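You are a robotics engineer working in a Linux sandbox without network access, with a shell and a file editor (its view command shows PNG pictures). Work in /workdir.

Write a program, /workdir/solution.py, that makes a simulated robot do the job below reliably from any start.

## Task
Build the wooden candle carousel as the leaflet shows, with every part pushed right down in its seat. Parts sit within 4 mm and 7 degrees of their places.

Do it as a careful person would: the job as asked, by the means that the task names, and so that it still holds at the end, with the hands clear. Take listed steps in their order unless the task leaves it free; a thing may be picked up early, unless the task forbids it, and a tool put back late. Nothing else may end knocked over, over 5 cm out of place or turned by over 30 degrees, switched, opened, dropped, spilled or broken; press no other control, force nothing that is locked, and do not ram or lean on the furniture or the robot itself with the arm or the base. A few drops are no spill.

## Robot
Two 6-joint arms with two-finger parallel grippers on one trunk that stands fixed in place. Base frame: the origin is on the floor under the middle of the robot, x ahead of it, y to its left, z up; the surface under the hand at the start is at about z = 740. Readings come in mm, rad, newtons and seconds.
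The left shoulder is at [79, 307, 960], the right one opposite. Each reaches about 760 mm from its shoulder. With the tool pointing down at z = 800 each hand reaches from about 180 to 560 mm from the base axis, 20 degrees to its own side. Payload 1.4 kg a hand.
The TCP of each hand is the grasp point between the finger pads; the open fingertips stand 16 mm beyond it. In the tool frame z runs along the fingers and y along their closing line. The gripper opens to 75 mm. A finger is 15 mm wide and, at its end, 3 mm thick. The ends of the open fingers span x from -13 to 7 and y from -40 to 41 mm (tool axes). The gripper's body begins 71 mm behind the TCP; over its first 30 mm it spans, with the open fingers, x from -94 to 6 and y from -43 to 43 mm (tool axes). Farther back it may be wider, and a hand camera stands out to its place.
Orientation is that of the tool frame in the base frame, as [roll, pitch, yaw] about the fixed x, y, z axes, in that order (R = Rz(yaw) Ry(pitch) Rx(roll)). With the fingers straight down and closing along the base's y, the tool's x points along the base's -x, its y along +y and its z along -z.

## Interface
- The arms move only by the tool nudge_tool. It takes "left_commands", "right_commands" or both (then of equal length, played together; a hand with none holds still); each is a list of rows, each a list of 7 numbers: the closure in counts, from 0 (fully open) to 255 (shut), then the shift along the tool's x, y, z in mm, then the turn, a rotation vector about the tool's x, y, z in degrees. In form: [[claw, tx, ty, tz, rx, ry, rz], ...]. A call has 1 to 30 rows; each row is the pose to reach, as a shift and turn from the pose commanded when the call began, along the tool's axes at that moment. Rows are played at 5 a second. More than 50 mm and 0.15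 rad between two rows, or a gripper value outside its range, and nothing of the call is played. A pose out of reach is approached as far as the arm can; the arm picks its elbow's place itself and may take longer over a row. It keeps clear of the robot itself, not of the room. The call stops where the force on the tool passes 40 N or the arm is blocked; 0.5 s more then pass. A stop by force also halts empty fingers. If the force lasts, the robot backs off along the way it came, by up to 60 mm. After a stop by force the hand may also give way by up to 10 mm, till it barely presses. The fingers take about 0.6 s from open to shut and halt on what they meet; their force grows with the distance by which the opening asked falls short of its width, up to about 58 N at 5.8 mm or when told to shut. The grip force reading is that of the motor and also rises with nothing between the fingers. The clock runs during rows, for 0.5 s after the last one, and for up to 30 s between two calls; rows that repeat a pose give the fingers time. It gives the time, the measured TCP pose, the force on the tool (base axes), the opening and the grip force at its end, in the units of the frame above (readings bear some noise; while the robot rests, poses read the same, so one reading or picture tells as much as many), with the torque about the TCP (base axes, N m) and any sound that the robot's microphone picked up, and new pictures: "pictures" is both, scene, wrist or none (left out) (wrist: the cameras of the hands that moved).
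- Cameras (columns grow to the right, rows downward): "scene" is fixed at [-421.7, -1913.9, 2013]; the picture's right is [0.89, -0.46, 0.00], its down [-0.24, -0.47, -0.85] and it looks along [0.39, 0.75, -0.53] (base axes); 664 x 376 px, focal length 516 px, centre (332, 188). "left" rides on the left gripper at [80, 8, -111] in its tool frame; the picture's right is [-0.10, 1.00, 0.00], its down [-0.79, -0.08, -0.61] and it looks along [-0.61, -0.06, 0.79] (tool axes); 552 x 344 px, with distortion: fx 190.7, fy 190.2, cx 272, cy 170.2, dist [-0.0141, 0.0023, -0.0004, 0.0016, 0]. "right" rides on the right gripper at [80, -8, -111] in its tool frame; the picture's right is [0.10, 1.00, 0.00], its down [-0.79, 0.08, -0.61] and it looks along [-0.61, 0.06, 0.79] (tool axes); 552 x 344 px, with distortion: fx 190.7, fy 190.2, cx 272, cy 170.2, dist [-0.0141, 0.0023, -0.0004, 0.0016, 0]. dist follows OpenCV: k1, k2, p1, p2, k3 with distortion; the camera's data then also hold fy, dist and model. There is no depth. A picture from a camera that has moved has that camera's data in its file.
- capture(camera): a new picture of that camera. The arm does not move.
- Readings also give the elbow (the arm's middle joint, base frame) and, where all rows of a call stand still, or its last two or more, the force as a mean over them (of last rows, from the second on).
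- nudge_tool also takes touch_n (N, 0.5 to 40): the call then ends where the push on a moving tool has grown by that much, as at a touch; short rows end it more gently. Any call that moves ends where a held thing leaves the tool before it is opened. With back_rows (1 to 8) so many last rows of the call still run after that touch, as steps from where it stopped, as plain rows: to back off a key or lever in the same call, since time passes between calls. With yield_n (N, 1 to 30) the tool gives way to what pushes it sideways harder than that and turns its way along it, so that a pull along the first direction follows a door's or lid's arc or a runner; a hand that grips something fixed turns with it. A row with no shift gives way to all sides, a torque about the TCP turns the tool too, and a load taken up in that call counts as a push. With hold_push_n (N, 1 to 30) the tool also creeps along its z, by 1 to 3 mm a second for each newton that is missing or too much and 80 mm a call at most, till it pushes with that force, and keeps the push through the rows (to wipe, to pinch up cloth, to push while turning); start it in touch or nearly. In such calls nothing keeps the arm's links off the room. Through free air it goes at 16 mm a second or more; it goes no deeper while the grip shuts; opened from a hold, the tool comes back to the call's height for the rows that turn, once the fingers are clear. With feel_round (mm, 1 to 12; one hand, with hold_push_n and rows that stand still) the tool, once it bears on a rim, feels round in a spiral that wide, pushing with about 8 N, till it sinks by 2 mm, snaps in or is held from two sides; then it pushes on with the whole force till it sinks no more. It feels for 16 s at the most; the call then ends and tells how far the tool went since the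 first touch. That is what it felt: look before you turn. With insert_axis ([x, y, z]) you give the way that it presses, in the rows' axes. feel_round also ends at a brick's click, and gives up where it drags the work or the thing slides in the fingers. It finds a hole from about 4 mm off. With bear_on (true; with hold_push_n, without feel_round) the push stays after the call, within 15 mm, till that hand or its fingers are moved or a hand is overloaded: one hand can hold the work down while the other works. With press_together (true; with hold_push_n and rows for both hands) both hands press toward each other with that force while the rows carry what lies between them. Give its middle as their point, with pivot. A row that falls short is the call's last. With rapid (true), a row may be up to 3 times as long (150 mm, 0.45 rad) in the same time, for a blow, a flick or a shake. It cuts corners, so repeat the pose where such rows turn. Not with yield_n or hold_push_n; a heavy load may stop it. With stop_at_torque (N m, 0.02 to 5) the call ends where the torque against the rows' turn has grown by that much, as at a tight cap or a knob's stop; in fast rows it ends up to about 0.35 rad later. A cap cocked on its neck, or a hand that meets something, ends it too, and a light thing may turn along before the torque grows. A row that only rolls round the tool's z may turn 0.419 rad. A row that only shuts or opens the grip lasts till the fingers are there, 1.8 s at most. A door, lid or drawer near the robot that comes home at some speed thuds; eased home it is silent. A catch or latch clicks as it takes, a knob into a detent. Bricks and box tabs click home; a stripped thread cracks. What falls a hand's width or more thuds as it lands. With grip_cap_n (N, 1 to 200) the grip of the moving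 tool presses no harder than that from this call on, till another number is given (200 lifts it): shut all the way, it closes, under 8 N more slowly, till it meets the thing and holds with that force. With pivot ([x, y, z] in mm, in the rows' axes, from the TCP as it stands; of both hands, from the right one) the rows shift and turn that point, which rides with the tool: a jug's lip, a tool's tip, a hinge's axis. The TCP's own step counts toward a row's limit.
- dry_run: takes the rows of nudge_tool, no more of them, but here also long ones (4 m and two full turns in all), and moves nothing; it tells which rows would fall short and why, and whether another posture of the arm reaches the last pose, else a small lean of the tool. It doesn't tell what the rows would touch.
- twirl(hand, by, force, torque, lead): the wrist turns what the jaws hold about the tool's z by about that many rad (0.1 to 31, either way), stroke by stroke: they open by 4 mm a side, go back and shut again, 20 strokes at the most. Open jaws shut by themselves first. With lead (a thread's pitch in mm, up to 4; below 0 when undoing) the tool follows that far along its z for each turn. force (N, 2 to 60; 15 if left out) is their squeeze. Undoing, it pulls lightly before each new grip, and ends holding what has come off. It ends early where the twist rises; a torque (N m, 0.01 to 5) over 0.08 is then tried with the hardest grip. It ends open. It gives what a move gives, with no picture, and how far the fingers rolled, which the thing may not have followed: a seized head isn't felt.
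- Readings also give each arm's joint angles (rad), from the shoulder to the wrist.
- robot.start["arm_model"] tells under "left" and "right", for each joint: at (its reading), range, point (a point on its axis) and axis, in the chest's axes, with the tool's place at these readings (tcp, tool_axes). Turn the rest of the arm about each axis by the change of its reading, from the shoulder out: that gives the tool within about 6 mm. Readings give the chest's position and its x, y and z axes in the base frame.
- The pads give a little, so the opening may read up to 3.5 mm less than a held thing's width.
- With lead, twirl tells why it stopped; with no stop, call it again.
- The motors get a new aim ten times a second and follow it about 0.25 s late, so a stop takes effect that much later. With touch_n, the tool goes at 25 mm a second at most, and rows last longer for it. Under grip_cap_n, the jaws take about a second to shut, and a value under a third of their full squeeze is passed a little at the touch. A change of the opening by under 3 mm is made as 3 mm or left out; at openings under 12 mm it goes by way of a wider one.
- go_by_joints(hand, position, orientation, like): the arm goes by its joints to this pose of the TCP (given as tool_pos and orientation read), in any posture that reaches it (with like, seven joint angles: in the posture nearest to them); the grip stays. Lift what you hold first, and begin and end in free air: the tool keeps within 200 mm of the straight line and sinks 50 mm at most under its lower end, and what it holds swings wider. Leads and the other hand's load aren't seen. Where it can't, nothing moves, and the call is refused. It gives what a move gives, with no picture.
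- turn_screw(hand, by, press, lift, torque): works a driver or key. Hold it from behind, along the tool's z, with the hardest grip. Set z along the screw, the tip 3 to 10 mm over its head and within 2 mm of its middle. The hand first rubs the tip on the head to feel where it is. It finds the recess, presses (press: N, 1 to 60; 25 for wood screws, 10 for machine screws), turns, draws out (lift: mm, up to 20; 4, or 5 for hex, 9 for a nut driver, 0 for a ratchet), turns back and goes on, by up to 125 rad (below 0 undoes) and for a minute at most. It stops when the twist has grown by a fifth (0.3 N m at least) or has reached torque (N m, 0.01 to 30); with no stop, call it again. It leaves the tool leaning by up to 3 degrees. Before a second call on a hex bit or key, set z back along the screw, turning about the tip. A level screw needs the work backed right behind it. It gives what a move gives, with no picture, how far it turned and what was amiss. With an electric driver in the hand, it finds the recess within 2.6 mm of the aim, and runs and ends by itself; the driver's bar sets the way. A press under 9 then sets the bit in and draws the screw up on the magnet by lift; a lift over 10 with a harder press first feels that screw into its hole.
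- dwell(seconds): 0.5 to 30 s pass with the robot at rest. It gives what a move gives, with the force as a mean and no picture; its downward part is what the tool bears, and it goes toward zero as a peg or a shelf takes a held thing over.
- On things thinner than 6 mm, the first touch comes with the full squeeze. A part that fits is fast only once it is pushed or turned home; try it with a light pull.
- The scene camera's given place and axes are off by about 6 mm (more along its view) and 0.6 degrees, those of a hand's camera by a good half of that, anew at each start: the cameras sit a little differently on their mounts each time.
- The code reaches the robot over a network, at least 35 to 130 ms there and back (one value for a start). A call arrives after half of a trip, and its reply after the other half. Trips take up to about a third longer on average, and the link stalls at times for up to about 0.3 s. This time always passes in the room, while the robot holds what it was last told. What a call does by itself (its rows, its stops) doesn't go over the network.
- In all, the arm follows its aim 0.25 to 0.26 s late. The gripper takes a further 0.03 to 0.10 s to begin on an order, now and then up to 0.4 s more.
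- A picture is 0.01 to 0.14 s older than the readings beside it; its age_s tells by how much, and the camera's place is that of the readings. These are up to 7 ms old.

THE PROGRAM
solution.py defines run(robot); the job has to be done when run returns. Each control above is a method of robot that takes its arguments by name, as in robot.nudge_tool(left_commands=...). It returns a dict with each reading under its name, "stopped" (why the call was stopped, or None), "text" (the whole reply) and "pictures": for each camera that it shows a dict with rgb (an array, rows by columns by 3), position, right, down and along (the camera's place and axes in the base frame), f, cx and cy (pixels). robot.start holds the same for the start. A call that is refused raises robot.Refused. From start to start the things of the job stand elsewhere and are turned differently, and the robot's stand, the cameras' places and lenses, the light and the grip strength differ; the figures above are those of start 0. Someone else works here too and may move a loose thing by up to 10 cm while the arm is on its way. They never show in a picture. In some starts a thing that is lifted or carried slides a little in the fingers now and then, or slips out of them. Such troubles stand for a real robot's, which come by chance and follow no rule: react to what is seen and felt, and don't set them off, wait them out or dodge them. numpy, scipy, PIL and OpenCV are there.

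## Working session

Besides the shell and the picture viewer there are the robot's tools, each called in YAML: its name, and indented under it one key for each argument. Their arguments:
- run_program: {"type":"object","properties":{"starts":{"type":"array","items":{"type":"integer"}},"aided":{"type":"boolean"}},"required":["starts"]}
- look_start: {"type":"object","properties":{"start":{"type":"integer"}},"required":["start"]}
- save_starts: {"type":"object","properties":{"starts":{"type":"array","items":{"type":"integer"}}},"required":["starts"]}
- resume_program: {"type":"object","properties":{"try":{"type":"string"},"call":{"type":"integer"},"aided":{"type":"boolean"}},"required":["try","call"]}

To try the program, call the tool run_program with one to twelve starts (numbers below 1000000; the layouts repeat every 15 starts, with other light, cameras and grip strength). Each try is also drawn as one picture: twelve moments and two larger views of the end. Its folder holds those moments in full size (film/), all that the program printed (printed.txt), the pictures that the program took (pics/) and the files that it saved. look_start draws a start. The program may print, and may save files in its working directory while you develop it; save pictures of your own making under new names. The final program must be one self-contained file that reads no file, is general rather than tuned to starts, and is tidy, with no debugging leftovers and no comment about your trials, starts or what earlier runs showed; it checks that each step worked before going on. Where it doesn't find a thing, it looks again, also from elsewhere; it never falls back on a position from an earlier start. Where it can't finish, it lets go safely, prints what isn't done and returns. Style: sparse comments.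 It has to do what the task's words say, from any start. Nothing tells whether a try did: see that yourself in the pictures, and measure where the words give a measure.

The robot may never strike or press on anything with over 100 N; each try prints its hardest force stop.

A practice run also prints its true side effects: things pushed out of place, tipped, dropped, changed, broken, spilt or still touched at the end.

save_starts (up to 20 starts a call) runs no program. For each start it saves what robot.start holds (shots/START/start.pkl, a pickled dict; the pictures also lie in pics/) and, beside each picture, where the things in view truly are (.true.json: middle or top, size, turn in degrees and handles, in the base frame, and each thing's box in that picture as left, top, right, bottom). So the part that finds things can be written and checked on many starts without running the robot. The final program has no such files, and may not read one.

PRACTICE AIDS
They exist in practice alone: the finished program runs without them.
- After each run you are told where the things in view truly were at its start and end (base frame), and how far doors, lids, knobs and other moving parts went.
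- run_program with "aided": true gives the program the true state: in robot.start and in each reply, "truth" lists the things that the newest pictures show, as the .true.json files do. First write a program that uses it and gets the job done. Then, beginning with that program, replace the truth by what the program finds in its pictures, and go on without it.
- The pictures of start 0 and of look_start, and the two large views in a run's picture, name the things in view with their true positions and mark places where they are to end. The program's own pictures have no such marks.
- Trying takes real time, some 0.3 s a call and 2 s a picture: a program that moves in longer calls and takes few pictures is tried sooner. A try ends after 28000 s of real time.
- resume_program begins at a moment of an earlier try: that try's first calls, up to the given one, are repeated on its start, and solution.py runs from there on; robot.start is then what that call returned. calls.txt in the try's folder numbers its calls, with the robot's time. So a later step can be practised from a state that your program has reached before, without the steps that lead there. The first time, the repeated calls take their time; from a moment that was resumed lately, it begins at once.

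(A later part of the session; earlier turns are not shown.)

```bash
cd /workdir; cat src/62_find.py; cat src/00_head.py
```

```text
# ---------------------------------------------------------------- finding things

CELL = 2.0
LEVELS = np.array([1, 7, 13, 19, 25, 31, 38, 46, 56])
WORKPLACE = (180, -860), (860, 860)
SEATED = np.array([1.2, 1.2, 0.8, 0.015, 0.015, 0.03])
EASE = {TREE: 1.3}  # dark on dark shows fewer edges


def stances(part, usual):
    """How a part may lie: as it usually does, or as it may after a fall."""
    if part is VANE and usual:
        ways = (ON_BLADE, 0), (ON_BLADE, 8), (ON_SIDE, 0), (ON_SIDE, 10), (UP, 0), (UP, 10), (ON_BLADE * [0, 1, 1], 0)
        return [resting(part, up, above) for up, above in ways]
    if part is VANE:
        ups = [(0.15, 0.99, 0), (0, 0.72, -0.69), (0, 0.27, -0.96), (0.2, -0.3, 0.9), (-0.1, -0.85, 0.5), ON_BLADE, ON_SIDE]
        return [resting(part, up, above) for up in ups for above in (4, 20)]
    lying = [LYING[part]] if part in LYING else []
    if usual:
        return [resting(part, up) for up in [UP] * (part not in (SPINDLE, PILLAR)) + lying]
    others = {CROSSBAR: [UP, EY], HUB: [UP, (1, 0, -1.6)], TURNTABLE: [UP, (1, 0, -2)]}.get(part, lying)
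    return [resting(part, up, above) for up in others for above in (0, 20)]


@functools.cache
def leeway(part):
    return np.array([4, 4, 4, 0.22, 0.13, 0.07] if part is VANE else [3.5, 3.5, 0.5, 0.004, 0.004, 3.5 / part.radius])


def warps(view, low, size, levels):
    """For each level, the pixels that show the cells of a map, and how well."""
    axes = [a + (4 * np.arange(n // 4) + 1.5) * CELL for a, n in zip(low, size)]
    for level in levels:
        P = np.stack(np.meshgrid(*axes, TABLE + level, indexing="ij"), -1)[:, :, 0]
        yield (cv2.resize(a.astype(np.float32), size[::-1]) for a in (view.project(P), view.sight(P)))


class Relief:
    """The views laid over each other as seen from above, level by level: their colours and edges."""

    def __init__(self, views, low, high):
        self.views, self.low = views, np.array(low, float)
        self.size = tuple(int(n) * 4 for n in np.ceil((high - self.low) / (4 * CELL)))
        self.maps = np.zeros((len(LEVELS), *self.size, 7), np.float16)
        for k, level in enumerate(LEVELS):
            total, weights = np.zeros((*self.size, 7), np.float32), np.full(self.size, 1e-4, np.float32)
            for view in views:
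                (uv, sight), = warps(view, self.low, self.size, [level])
                x, y, w, h = cv2.boundingRect((sight > 0.15).astype(np.uint8))
                if w and h:
                    part = np.s_[y:y + h, x:x + w]
                    weight = cv2.erode(sight[part], np.ones((7, 7))) ** 3
                    rgb, colours = (cv2.remap(image, uv[part], None, cv2.INTER_LINEAR) for image in (view.rgb, view.colours))
                    total[part] += np.dstack([colours / np.float32(255), edges(rgb, 0.06)]) * weight[..., None]
                    weights[part] += weight
            total /= weights[..., None]
            self.maps[k] = np.dstack([cv2.GaussianBlur(total[..., :5], (0, 0), 0.7), cv2.GaussianBlur(total[..., 5:], (0, 0), 0.9)])

    def cells(self, P):
        return np.round((P[..., :2] - self.low) / CELL).astype(int)

    def erase(self, part, T):
        """Takes a known thing out of the maps."""
        for corners in part.hulls:
            P = apply(T, corners)
            rim, inner = cv2.convexHull(self.cells(P)[:, ::-1].astype(np.int32)), np.zeros(self.size, np.uint8)
            cv2.fillConvexPoly(inner, rim, 1)
            edge = cv2.polylines(inner * 0, [rim], True, 1, 3) > 0
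            for level, maps in zip(TABLE + LEVELS, self.maps):
                if level < P[:, 2].max() + 10:
                    maps[edge, 5:] *= 0.25
                if level < P[:, 2].max() - 2 + 12 * (part is VANE):
                    maps[inner > 0] = 0

    def candidates(self, part, rest, centre, reach):
        """The best yaw and score of each likely place of a part that rests like this."""
        eye = apply(inv(rest), UP * 1e4)
        rows = part.outline(eye)
        rows = rows[~part.hides(eye, rows[:, :3]) & (rows[:, 10] < 2) & (apply(rest, rows[:, :3])[:, 2] < TABLE + 66)]
        if not len(rows):
            return np.zeros((0, 4, 4)), np.zeros(0)
        rows = rows[RANDOM.permutation(len(rows))[:96]]
        P, along, out = apply(rest, rows[:, :3]), rows[:, 3:6] @ rest[:3, :3].T, rows[:, 6:9] @ rest[:3, :3].T
        normal = unit(np.cross(along, UP))
        normal *= np.sign((normal * out).sum(1))[:, None]
        level, colour = abs(P[:, 2:] - TABLE - LEVELS).argmin(1), rows[:, 9].astype(int)
        own = self.maps[int(np.median(level)), :, :, np.bincount(colour).argmax()] > 0.35
        spots = np.argwhere(cv2.dilate(own.astype(np.uint8), np.ones((9, 9)))[::2, ::2]) * 2
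        spots = spots[norm(spots * CELL + self.low - centre[:2]) < reach]
        upright = abs(rest[2, 2]) > 0.99
        turns = 1 if not upright else part.turns or 1e3
        yaws = np.linspace(0, 2 * np.pi / turns, int(2 * np.pi / turns * norm(P[:, :2]).max() / 4.5) + 1, endpoint=False)
        flat, strides = self.maps.ravel(), np.array([self.size[1], 1]) * 7
        first, scores = (spots @ strides).astype(np.int32)[:, None], np.zeros((len(yaws), len(spots)))
        for score, R in zip(scores, rotation(np.outer(yaws, UP))):
            n = normal @ R.T
            terms = [(0, 5, n[:, 1] ** 2 - n[:, 0] ** 2), (0, 6, 2 * n[:, 0] * n[:, 1]), (-3, colour, 0.35 + 0 * level),
                     (4, colour, -0.12 + 0 * level)]
            where = np.stack([np.round((P @ R.T + n * d)[:, :2] / CELL).astype(int) @ strides + level * self.maps[0].size + channel
                              for d, channel, _ in terms], 1).astype(np.int32)
            weight = np.stack([w for *_, w in terms], 1).astype(np.float32)
            k = np.arange(len(spots))
            for count in (16, len(P)):
                found = flat.take(first[k] + where[:count].ravel(), mode="clip") @ weight[:count].ravel() / min(count, len(P))
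                score[k], k = found * (count == len(P)), k[np.argsort(-found)[:len(k) // 12 + 60]]
        order = np.argsort(-scores, axis=None)[:1200]
        yaw, spot = np.unravel_index(order, scores.shape)
        return pose(np.c_[spots[spot] * CELL + self.low, 0 * spot]) @ turn(UP, yaws[yaw]) @ rest, scores.ravel()[order]

    def guesses(self, part, rests, centre, reach, count):
        places, scores = (np.concatenate(c) for c in zip(*(self.candidates(part, rest, centre, reach) for rest in rests)))
        axis = places[:, :3, 0] if part.turns else places[:, :3, 2]
        middles, chosen = apply(places, part.middle), []
        for k in np.argsort(-scores):
            if len(chosen) < count and not any(norm(middles[k] - middles[j]) < 5 + part.radius / 6 and axis[k] @ axis[j] > 0.96
                                               and places[k, :3, 2] @ places[j, :3, 2] > 0.9 for j in chosen):
                chosen.append(k)
        return places[chosen]


def best_views(views, part, T, count):
    sight = np.array([view.sight(apply(T, part.corners[::len(part.corners) // 12 + 1])).mean() for view in views])
    return [views[k] for k in np.argsort(-sight)[:count] if sight[k] > 0.25 * sight.max()]


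def twist_spread(part, T, sizes):
    """The covariance of the twist of a part that may shift and turn so much about its middle, along its level axes."""
    axes = turn(UP, np.arctan2(T[1, 0], T[0, 0]))[:3, :3]
    A = carried(-T[:3, :3] @ part.middle) @ np.kron(np.eye(2), axes) * sizes
    return A @ A.T


def examine(part, T, views, others, sizes, wide=True):
    """The place near T that suits the views best, and how well it does."""
    views, spread = best_views(views, part, T, 5), twist_spread(part, T, sizes)
    if not views:
        return T, 0.0
    others = [(shape, at) for shape, at in others if norm(at[:3, 3] - T[:3, 3]) < shape.radius + 200]
    guess = search([(part, T)], views[:4], others, spread, (2.5, 1.5, 1.5, 0.8, 0.8), others) if wide else T
    cameras = np.diag(np.tile(np.r_[[0.3] * 3, [1.2e-3] * 3, 1e-3, 0.1, 0.1] ** 2, len(views)))
    (place,), _, _, seen = align([part], [T], [guess], views, others, block_diag(spread, cameras))
    return place, agreement(seen)[0] * EASE.get(part, 1)


def overlap(a, A, b, B):
    """The share of one part's surface that lies inside the other."""
    if norm(apply(A, a.middle) - apply(B, b.middle)) > a.radius + b.radius:
        return 0.0
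    return (b.gap(apply(inv(B) @ A, coarse(a, 4))) < (3 if a is b else -1.5)).mean()


def seat_at(part, T, holders):
    """Among the bodies, the one that has a seat for the part at T."""
    for store, seats in (STORED.get(part, (None, ())), BUILT.get(part, (None, ()))):
        for k, (shape, at) in enumerate(holders):
            if shape is store and T[2, 2] > 0.99 and any(norm((at @ seat - T)[:3, 3]) < 4 for seat in seats):
                return k


def is_supported(part, T, others):
    P = apply(T, coarse(part, 2.5))
    low = P[:, 2].min() - TABLE
    return -3 < low and (low < 3 or any(shape.gap(apply(inv(at), P)).min() < 3 for shape, at in others))


def is_possible(part, T, others):
    if seat_at(part, T, others) is not None:
        return all(overlap(part, T, *body) < 0.12 for body in others if body[0] is part)
    return all(overlap(part, T, *body) < 0.12 for body in others) and is_supported(part, T, others)


def find(relief, part, count, known, centre, reach):
    """Up to so many parts that aren't yet known: their places, and how well they suit the pictures."""
    found, tried = [], []
    for stage, least in ((STORED, 0.5 if part is VANE else 0.38), ("usual", 0.52), (BUILT, 0.47), ("usual", 0.47),
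                         ("fallen", 0.47), ("wider", 0.36)):
        if len(found) == count:
            break
        others = known + [(part, T) for T, _ in found]
        if stage in (STORED, BUILT):
            store, seats = stage.get(part, (None, ()))
            tried += [examine(part, at @ seat, relief.views, others, SEATED, False) for shape, at in known if shape is store
                      for seat in seats if norm(apply(at @ seat, part.middle)[:2] - centre[:2]) < reach]
        elif stage == "wider":
            likely = [T for T, _ in sorted(tried, key=lambda t: -t[1]) if all(overlap(part, T, *body) < 0.3 for body in others)]
            tried += [examine(part, T, relief.views, others, leeway(part) * [4, 1.5, 1, 1, 1, 1.5]) for T in likely[:4] * 2]
        else:
            ways, wanted = stances(part, stage == "usual"), count - len(found) + 2
            for rests in [ways] if part is VANE else [[way] for way in ways]:
                guesses = relief.guesses(part, rests, centre, reach, wanted * (5 if part is VANE else 2))
                tried += [examine(part, T, relief.views, others, leeway(part)) for T in guesses]
        rated = [(T, score - 0.12 * ramp(norm((T[:3, 3] - centre)[:2]), 300, 500)) for T, score in tried]
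        for T, score in sorted(rated, key=lambda t: -t[1]):
            if len(found) < count and score > least and is_possible(part, T, others):
                found.append((T, score))
                others.append((part, T))
                relief.erase(part, T)
    return found


def find_kit(views, known, wanted):
    """Looks all over the table for the parts that are wanted besides the known ones."""
    relief, found = Relief(views, *WORKPLACE), []
    for body in known:
        relief.erase(*body)
    for part, count in wanted.items():
        bodies = known + [(p, T) for p, T, _ in found]
        beside = BASE if part in (RACK, BOARD) else BOARD if part in (VANE, CROSSBAR) else RACK
        centre = next((T[:3, 3] for p, T in bodies if p is beside), np.array([480, 0, TABLE]))
        for reach in (460, 2000):
            more = find(relief, part, count, bodies, centre, reach) if count else []
            found += [(part, T, score) for T, score in more]
            bodies, count = bodies + [(part, T) for T, _ in more], count - len(more)
    return found


def find_clutter(views, known):
    """Points on all else that stands on the table. The wider a thing, the taller it is taken to be."""
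    low, size = np.array([200.0, -900.0]), (360, 900)
    total = np.full((*size, 3), [0, 0.01, 0.01], np.float32)
    for view in views:
        (uv, sight), = warps(view, low, size, [4])
        open_to_view = cv2.erode(view.clear_of_hand * (1 - view.covered(known)), np.ones((5, 5)))
        seen = cv2.remap(np.dstack([view.colours[..., WHITE:], 255 * open_to_view]), uv, None, cv2.INTER_LINEAR) / 255
        total += seen * (seen[..., 2] * cv2.erode(sight, np.ones((7, 7))))[..., None]
    white, bare = np.moveaxis(total[..., :2] / total[..., 2:], -1, 0)
    taken = (bare < 0.3).astype(np.uint8)
    for part, T in known:
        for corners in part.hulls:
            rim = cv2.convexHull(((apply(T, corners)[:, :2] - low) / CELL)[:, ::-1].round().astype(np.int32))
            cv2.polylines(cv2.fillConvexPoly(taken, rim, 0), [rim], True, 0, 8)
    taken = cv2.morphologyEx(cv2.morphologyEx(taken, cv2.MORPH_OPEN, np.ones((2, 2))), cv2.MORPH_CLOSE, np.ones((5, 5)))
    patches, count = ndimage.label(taken)
    sheets = np.zeros(size, np.uint8)
    for k in np.nonzero(ndimage.sum_labels(white, patches, np.arange(count) + 1) * CELL ** 2 > 8000)[0]:
        cv2.fillConvexPoly(sheets, cv2.convexHull(np.argwhere(patches == k + 1)[:, ::-1].astype(np.int32)), 1)
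    height = np.maximum(np.minimum(2.5 * ndimage.distance_transform_edt(taken, CELL) + 12 * taken, 150),
                        np.minimum(3.2 * ndimage.distance_transform_edt(sheets, (CELL, 4 * CELL)), 270))
    points = []
    for z in range(6, 270, 8):
        shell = (height > z) & (cv2.erode(height, np.ones((3, 3))) <= z + 8)
        points.append(thinned(table_of(np.argwhere(shell) * CELL + low, TABLE + z), 7 + z / 14))
    return np.concatenate(points)
"""Builds the candle carousel: spindle, turntable, trees, pillars, candles, crossbar, hub, vanes."""
import collections
import contextlib
import copy
import functools
import itertools

import cv2
import numpy as np
from scipy import ndimage
from scipy.linalg import block_diag
from scipy.spatial import ConvexHull, cKDTree
from scipy.spatial.transform import Rotation

UP = np.array([0.0, 0.0, 1.0])
EX, EY = np.eye(3)[:2]
ORIGIN = np.zeros(3)
DEG = np.pi / 180
TABLE = 740.0
SIDES = ("left", "right")
RANDOM = np.random.default_rng(0)


# ---------------------------------------------------------------- geometry

def unit(v):
    v = np.asarray(v, float)
    return v / np.maximum(np.linalg.norm(v, axis=-1, keepdims=True), 1e-12)


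def norm(v):
    return np.sqrt((np.asarray(v, float) ** 2).sum(-1))


def skew(v):
    m = np.zeros(v.shape[:-1] + (3, 3))
    m[..., 2, 1], m[..., 0, 2], m[..., 1, 0] = v[..., 0], v[..., 1], v[..., 2]
    return m - m.swapaxes(-1, -2)


def rotation(v):
    v = np.asarray(v, float)
    a = np.maximum(norm(v), 1e-12)[..., None, None]
    k = skew(v) / a
    return np.eye(3) + np.sin(a) * k + (1 - np.cos(a)) * (k @ k)


def rotvec(R):
    return Rotation.from_matrix(R.reshape(-1, 3, 3)).as_rotvec().reshape(R.shape[:-1])


def pose(p=(0, 0, 0), R=np.eye(3)):
    p = np.asarray(p, float)
    T = np.zeros(np.broadcast_shapes(p.shape[:-1], R.shape[:-2]) + (4, 4))
    T[..., :3, :3], T[..., :3, 3], T[..., 3, 3] = R, p, 1
    return T


def turn(axis, angle):
    return pose(R=rotation(np.multiply.outer(angle, axis)))


def inv(T):
    Rt = T[..., :3, :3].swapaxes(-1, -2)
    return pose(-(Rt @ T[..., :3, 3:])[..., 0], Rt)


def apply(T, P):
    P = np.asarray(P, float)
    if P.ndim == 1:
        return T[..., :3, :3] @ P + T[..., :3, 3]
    return P @ T[..., :3, :3].swapaxes(-1, -2) + T[..., None, :3, 3]


def moved(T, twist):
    """T shifted and turned about its own origin, along the outer axes."""
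    return pose(T[..., :3, 3] + twist[..., :3], rotation(twist[..., 3:]) @ T[..., :3, :3])


def offset(T, origin):
    return np.concatenate([T[..., :3, 3] - origin[..., :3, 3],
                           rotvec(T[..., :3, :3] @ origin[..., :3, :3].swapaxes(-1, -2))], -1)


def shifted(T, d):
    return pose(d) @ T


def wrap(a):
    return (a + np.pi) % (2 * np.pi) - np.pi


def aimed(heading, tilt):
    """Tool orientation with level jaws, the fingers leaning by tilt toward heading."""
    return turn(UP, heading) @ turn(EY, np.pi - np.asarray(tilt))
```

```bash
cd /workdir; cat src/10_arm.py src/35_fit.py; cat dev/ed.py
```

```text
# ---------------------------------------------------------------- arm

JOINTS = [0, 1, 3, 4, 5, 6]
# Errors of an arm: joint zeros, sag per N m, play by last motion, play by load, the arm's mounting,
# link lengths, the camera's mounting, its lens, and what is left over in the present posture.
ZERO, SAG, PLAY, LOAD, STAND, LINK, MOUNT, LENS, REST = (
    slice(a, b) for a, b in itertools.pairwise((0, 6, 12, 18, 24, 30, 33, 39, 42, 48)))
ERRORS = 48
ERROR_MEAN = np.zeros(ERRORS)
ERROR_MEAN[SAG] = 0, 7e-4, 4e-4, 5e-3, 6e-3, 5e-3
ERROR_MEAN[PLAY] = 2.7e-3, 6e-4, 1e-4, 1e-4, 1.2e-3, 8e-4
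ERROR_MEAN[LOAD] = 0, 5e-4, 0, 1e-3, 1e-3, 1e-3
ERROR_SPREAD = np.r_[0.015, 0.012, 0.012, 0.04, 0.04, 0.04, 1e-6, 2e-4, 5e-4, 2e-3, 3e-3, 2e-3, [4e-4] * 6,
                     1e-6, 1e-3, 1e-6, [1e-3] * 3, 4, 4, 4, 0.012, 0.012, 1e-6, [2e-3] * 3,
                     [2.5] * 3, [0.004] * 3, 0.006, 0.6, 0.6, [0.3] * 3, [1.2e-3] * 3]


class Chain:
    """Kinematics of one arm, with the errors between its motors and its hand."""

    def __init__(self, start, side):
        model, chest = start["arm_model"][side], np.array(start["chest position"])
        self.side, self.sign = side, 1 if side == "left" else -1
        self.at = np.array(model["at"])[JOINTS]
        self.low, self.high = np.array(model["range"])[JOINTS].T
        self.points = np.array(model["point"])[JOINTS] + chest
        self.axes = unit(np.array(model["axis"])[JOINTS])
        self.tool = pose(np.array(model["tcp"]) + chest,
                         Rotation.from_matrix(np.array(model["tool_axes"]).T).as_matrix())
        roll = self.tool[:3, 2]
        wrist = self.points[5] + roll * ((self.points[4] - self.points[5]) @ roll)
        self.wrist = apply(inv(self.tool), wrist)
        self.reach0 = norm((self.points[1] - self.points[0])[:2])
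        self.links = norm(np.diff([*self.points[1:4], wrist], axis=0))
        self.plain0 = self.plain_angles(self.tool)[0]
        self.sense = np.sign(np.diag(self.plain_angles(self.fk(self.at + 0.01 * np.eye(6)))[0] - self.plain0))
        along = unit([-0.6095, -0.0600 * self.sign, 0.7906])
        right = unit(np.cross([-0.7868, -0.0770 * self.sign, -0.6123], along))
        self.mount0 = pose([80, 8.2 * self.sign, -111], np.array([right, np.cross(along, right), along]).T)
        self.error, self.cast = ERROR_MEAN.copy(), np.ones(3)

    def frames(self, q):
        q = np.asarray(q, float)
        R = rotation((q - self.at)[..., None] * self.axes)
        steps = pose(self.points - (R @ self.points[..., None])[..., 0], R)
        for j in range(1, 6):
            steps[..., j, :, :] = steps[..., j - 1, :, :] @ steps[..., j, :, :]
        points = (steps[..., :3, :3] @ self.points[..., None])[..., 0] + steps[..., :3, 3]
        axes = (steps[..., :3, :3] @ self.axes[..., None])[..., 0]
        return points, axes, steps[..., 5, :, :] @ self.tool

    def fk(self, q):
        return self.frames(q)[2]

    def jacobian(self, q, point=None):
        points, axes, T = self.frames(q)
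        return np.c_[np.cross(axes, (T[:3, 3] if point is None else point) - points), axes].T

    def plain_angles(self, T):
        w = apply(T, self.wrist) - [*self.points[0, :2], self.points[1, 2]]
        azimuth = np.arctan2(w[..., 1], w[..., 0])
        R = rotation(np.multiply.outer(-azimuth, UP)) @ T[..., :3, :3]
        pitch = np.arctan2(R[..., 0, 2], -R[..., 2, 2])
        a, b, c = self.links
        r = np.hypot(w[..., 0], w[..., 1]) - self.reach0 - c * np.sin(pitch)
        z = w[..., 2] + c * np.cos(pitch)
        bend = (r * r + z * z - a * a - b * b) / (2 * a * b)
        elbow = np.arccos(np.clip(bend, -1, 1))
        upper = np.arctan2(z, r) + np.arctan2(b * np.sin(elbow), a + b * np.cos(elbow))
        angles = [azimuth, upper, elbow, pitch - upper + elbow, np.arcsin(np.clip(R[..., 1, 2], -1, 1)),
                  np.arctan2(R[..., 1, 0], R[..., 1, 1])]
        return np.stack(angles, -1), bend

    def ik(self, T):
        """Joint angles, and the least room (rad) that they leave to a limit; below 0 is out of reach."""
        angles, bend = self.plain_angles(T)
        q = self.at + self.sense * (angles - self.plain0)
        room = np.minimum(q - self.low, self.high - q).min(-1)
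        straightest = 0.4 + abs(self.error[ZERO][3])
        return q, np.minimum(room, 0.5 * (angles[..., 2] - straightest) - np.maximum(bend - 1, 0))

    def weight_torque(self, q):
        P, axes, T = self.frames(q)
        masses = [(P[..., 1, :] + P[..., 2, :]) / 2, (P[..., 2, :] + P[..., 3, :]) / 2,
                  (P[..., 3, :] + P[..., 4, :]) / 2, P[..., 5, :], apply(T, [-35.0, 0, -100])]
        torque = 0
        for k, (centre, kg) in enumerate(zip(masses, (1.3, 1.0, 0.45, 0.4, 0.8))):
            moment = (np.cross(centre[..., None, :] - P, -UP) * axes).sum(-1)
            torque = torque + 9.81e-3 * kg * moment * (np.arange(6) <= k + 1)
        return torque

    def hand(self, q, play=0, error=None, load=0):
        """Where the tool truly is at these motor angles."""
        e = self.error if error is None else error
        torque = self.weight_torque(q) + load
        P, _, T = self.frames(q + e[..., ZERO] + e[..., SAG] * torque + e[..., PLAY] * play
                              + e[..., LOAD] * np.tanh(torque / 0.1))
        T = shifted(T, (np.diff(P[..., 1:5, :], axis=-2) * e[..., LINK, None]).sum(-2))
        stand = pose(self.points[0])
        return moved(moved(stand, e[..., STAND]) @ inv(stand) @ T, e[..., REST])

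    def mount(self, error=None):
        return moved(self.mount0, (self.error if error is None else error)[..., MOUNT])

    def solve(self, T, rounds=1):
        """Motor angles that truly bring the tool to T, and their room."""
        q, room = self.ik(T)
        for _ in range(rounds):
            q, room = self.ik(T @ inv(self.hand(q)) @ self.fk(q))
        return q, room

    def error_jacobian(self, q, play, camera):
        e = self.error + np.r_[np.zeros((1, ERRORS)), 1e-5 * np.eye(ERRORS)]
        T = self.hand(q, play, e) @ (self.mount(e) if camera else np.eye(4))
        return offset(T[1:], T[0]).T / 1e-5

    def motor_angles(self, reading):
        """Joint readings, refined by the finer reading of the tool's place."""
        q = np.array(reading[self.side + "_joint angles"])[JOINTS]
        T = pose(reading[self.side + "_tool_pos"],
                 Rotation.from_euler("xyz", reading[self.side + "_orientation"]).as_matrix())
        w = np.r_[[1 / 0.08] * 3, [1 / 4e-4] * 3]
        J = self.jacobian(q) * w[:, None]
        return q + np.linalg.solve(J.T @ J + np.eye(6) / 4e-4 ** 2, J.T @ (w * offset(T, self.fk(q))))



# ---------------------------------------------------------------- fitting shapes to pictures

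PROBES = np.arange(-5, 5.1, 0.5)
PICTURE_SPREAD = np.array([0.15, 0.15, 0.3])  # px: shift and swelling of one thing in one picture


class Outline:
    """The edges of a placed shape that a view shows, with the picture's edges near them."""

    def __init__(self, view, shape, T, others, spacing=2.5, only_holes=False):
        eye = apply(inv(T), view.eye)
        rows = shape.outline(eye)
        rows = rows[rows[:, 10] == 1] if only_holes else rows
        P = apply(T, rows[:, :3])
        uv = view.project(P)
        along, out = (view.project(P + 0.1 * rows[:, k:k + 3] @ T[:3, :3].T) - uv for k in (3, 6))
        normal = unit(along[:, ::-1] * [1, -1])
        normal *= np.where((normal * out).sum(1) < 0, -1, 1)[:, None]
        k = np.nonzero(view.inside(uv, 5))[0]
        k = k[~shape.hides(eye, rows[k, :3])]
        k = k[np.unique(np.floor(np.c_[uv[k] / spacing, normal[k] * 1.4 + 0.5]) @ [1, 1e3, 1e6, 1e7], return_index=True)[1]]
        k = k[~hides(others, view.eye, P[k], 0.7) & ~hides(view.hand_bodies(), view.eye, P[k], 1.2)]
        self.view, self.P, self.uv, self.normal = view, P[k], uv[k], normal[k]
        self.colour, self.kind = rows[k, 9].astype(int), rows[k, 10].astype(int)

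    def measure(self):
        """Finds, along each normal, where the picture's edges lie and how well they suit."""
        grid = self.uv[:, None] + PROBES[:, None] * self.normal[:, None]
        along = 0.7 * self.normal[:, None, ::-1] * [1, -1]
        image = self.view.rgb.astype(np.float32)
        profile = sum(sample(image, grid + s * along, cv2.INTER_CUBIC) for s in (-1, 0, 1)) / 3
        change = profile[:, 2:] - profile[:, :-2]
        steep = norm(change)
        before, here, after = steep[:, :-2], steep[:, 1:-1], steep[:, 2:]
        self.places = PROBES[2:-2] + 0.25 * (after - before) / np.maximum(2 * here - before - after, 1e-6)
        self.merit = ((here > before) & (here >= after)) * here ** 2 / (here ** 2 + (0.08 * profile[:, 2:-2].mean(2) + 5) ** 2)
        inner = sample(self.view.colours, grid[:, 2:-2] - 1.5 * self.normal[:, None]) / 255
        own = np.take_along_axis(inner, self.colour[:, None, None], 2)[..., 0]
        light = np.pad(profile.mean(2) + 10, ((0, 0), (1, 1)), "edge")
        pale = ramp(light[:, :-6] / light[:, 6:], 1.15, 1.4) * (1 - inner[..., RED]) * (1 - inner[..., GREEN])
        own = np.maximum(own, 0.75 * pale * np.isin(self.colour, (WOOD, WHITE))[:, None])
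        darker = change[:, 1:-1].sum(2) < 0
        kind = self.kind[:, None]
        self.merit *= (0.25 + 0.75 * own) * np.where(kind == 1, darker, np.where(kind == 2, 0.5, 1))

    def nearest(self, shift, scale):
        weight = self.merit * (1 + ((self.places - shift[:, None]) / scale) ** 2) ** -2
        best, each = weight.argmax(1), np.arange(len(weight))
        return self.places[each, best], weight[each, best]


def align(shapes, expected, guesses, views, others, spread, rounds=2):
    """Fits the shapes' places and the cameras to the edges, from the guesses on.

    spread is the covariance of the shapes' twists (6 each) and the cameras' (9 each). Gives the
    places, the normal equations of these unknowns and, for each shape and view, how many edge
    points were looked for and how many found.
    """
    n, places = len(spread), list(guesses)
    change = np.zeros(n)
    for turn_ in range(rounds):
        terms = []
        for (i, shape), (j, view) in itertools.product(enumerate(shapes), enumerate(views)):
            around = others + [body for k, body in enumerate(zip(shapes, places)) if k != i]
            o = Outline(view, shape, places[i], around)
            if len(o.P) < 6:
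                continue
            o.measure()
            g, by_camera = view.slopes(o.P, o.normal)
            J = np.c_[g, np.cross(o.P - places[i][:3, 3], g), by_camera, o.normal, o.kind != 2]
            change[6 * i:6 * i + 6] = offset(places[i], expected[i])
            columns = np.r_[6 * i + np.arange(6), 6 * len(shapes) + 9 * j + np.arange(9)]
            terms.append((i, j, o, J, columns, J[:, :6] @ change[6 * i:6 * i + 6], np.zeros(3)))
        for scale in (3, 2.2, 1.6, 1.2, 1, 0.9)[3 * bool(turn_):]:
            H, g, seen = np.zeros((n, n)), np.zeros(n), np.zeros((len(shapes), len(views), 2))
            for i, j, o, J, columns, made, blur in terms:
                place, weight = o.nearest(J @ np.r_[change[columns], blur] - made, scale)
                seen[i, j] = (o.kind < 2).sum(), weight[o.kind < 2].sum()
                weight = weight / 0.5 ** 2
                Hk, gk = J.T @ (J * weight[:, None]), J.T @ (weight * (place + made))
                loose = np.linalg.inv(Hk[15:, 15:] + np.diag(PICTURE_SPREAD ** -2))
                blur[:] = loose @ (gk[15:] - Hk[15:, :15] @ change[columns])
                H[np.ix_(columns, columns)] += Hk[:15, :15] - Hk[:15, 15:] @ loose @ Hk[15:, :15]
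                g[columns] += gk[:15] - Hk[:15, 15:] @ loose @ gk[15:]
            change = spread @ np.linalg.solve(np.eye(n) + H @ spread, g)
        places = [moved(T, change[6 * i:6 * i + 6]) for i, T in enumerate(expected)]
    return places, H, g, seen


def likeness(outlines, T, trials, blur):
    """How well the pictures suit each of the trial places, for outlines that were drawn at T."""
    total, count = np.zeros(len(trials)), 1e-3
    for o in outlines:
        uv = o.view.project(apply(trials @ inv(T), o.P))
        nx, ny = o.normal.T
        edge = sample(o.view.edge_map(blur), uv)
        edge = np.maximum(edge[..., 0] * (nx * nx - ny * ny) + edge[..., 1] * 2 * nx * ny, 0)
        inner = sample(o.view.colours, uv - 1.3 * o.normal) / 255
        own = np.take_along_axis(inner, o.colour[None, :, None], 2)[..., 0]
        total += ((edge * (0.4 + 0.6 * own) + 0.25 * (own - inner[..., BARE])) * (o.kind < 2)).sum(1)
        count += (o.kind < 2).sum()
    return total / count


def intrusion(part, places, solids):
    """How deep the part would lie in the table or in one of the solids."""
    P = apply(places, coarse(part, 6)).astype(np.float32)
    depths = [-shape.gap(apply(inv(T), P)).min(-1) for shape, T in solids
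              if norm(apply(T, shape.middle) - P.mean((0, 1))) < shape.radius + part.radius]
    return np.max(depths + [TABLE - apply(places, part.corners)[..., 2].min(-1)], 0)


def search(bodies, views, others, spread, blurs=(4, 2.5, 2.5, 1.5, 1.5, 0.8), solids=None):
    """Moves the bodies as one to where they suit the pictures best. spread is the covariance of the first one's twist."""
    origin = T = bodies[0][1]
    for blur in blurs:
        placed = [(shape, T @ inv(origin) @ at) for shape, at in bodies]
        outlines = [Outline(view, *body, others + placed[:k] + placed[k + 1:], 3 + 1.5 * np.sqrt(blur * body[0].radius / 30))
                    for view in views for k, body in enumerate(placed)]
        twists = RANDOM.multivariate_normal(np.zeros(6), spread, 300, check_valid="ignore")
        merit = likeness([o for o in outlines if len(o.P)], T, moved(T, twists), blur)
        if solids is not None:
            merit -= 0.02 * np.maximum(intrusion(bodies[0][0], moved(T, twists), solids) - 1.5, 0)
        best = twists[np.argsort(-merit)[:20]]
        T, spread = moved(T, best[:6].mean(0)), 0.9 * np.cov(best.T) + 0.1 * spread
    return T


def agreement(seen):
    """The share of the edges that were found, for each shape."""
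    return seen[..., 1].sum(-1) / (seen[..., 0].sum(-1) + 5)
def sub(f,a,b,n=1):
    import glob
    f=glob.glob('/workdir/src/'+f+'*')[0]; s=open(f).read(); assert s.count(a)>=1,(f,a); assert n==0 or s.count(a)==n,(f,a,s.count(a)); open(f,'w').write(s.replace(a,b))
def cut(f,a,b,new):
    import glob
    f=glob.glob('/workdir/src/'+f+'*')[0]; s=open(f).read(); assert s.count(a)==1,(f,a,s.count(a)); i=s.index(a); j=s.index(b,i+len(a)) if b else len(s); open(f,'w').write(s[:i]+new+s[j:])
```

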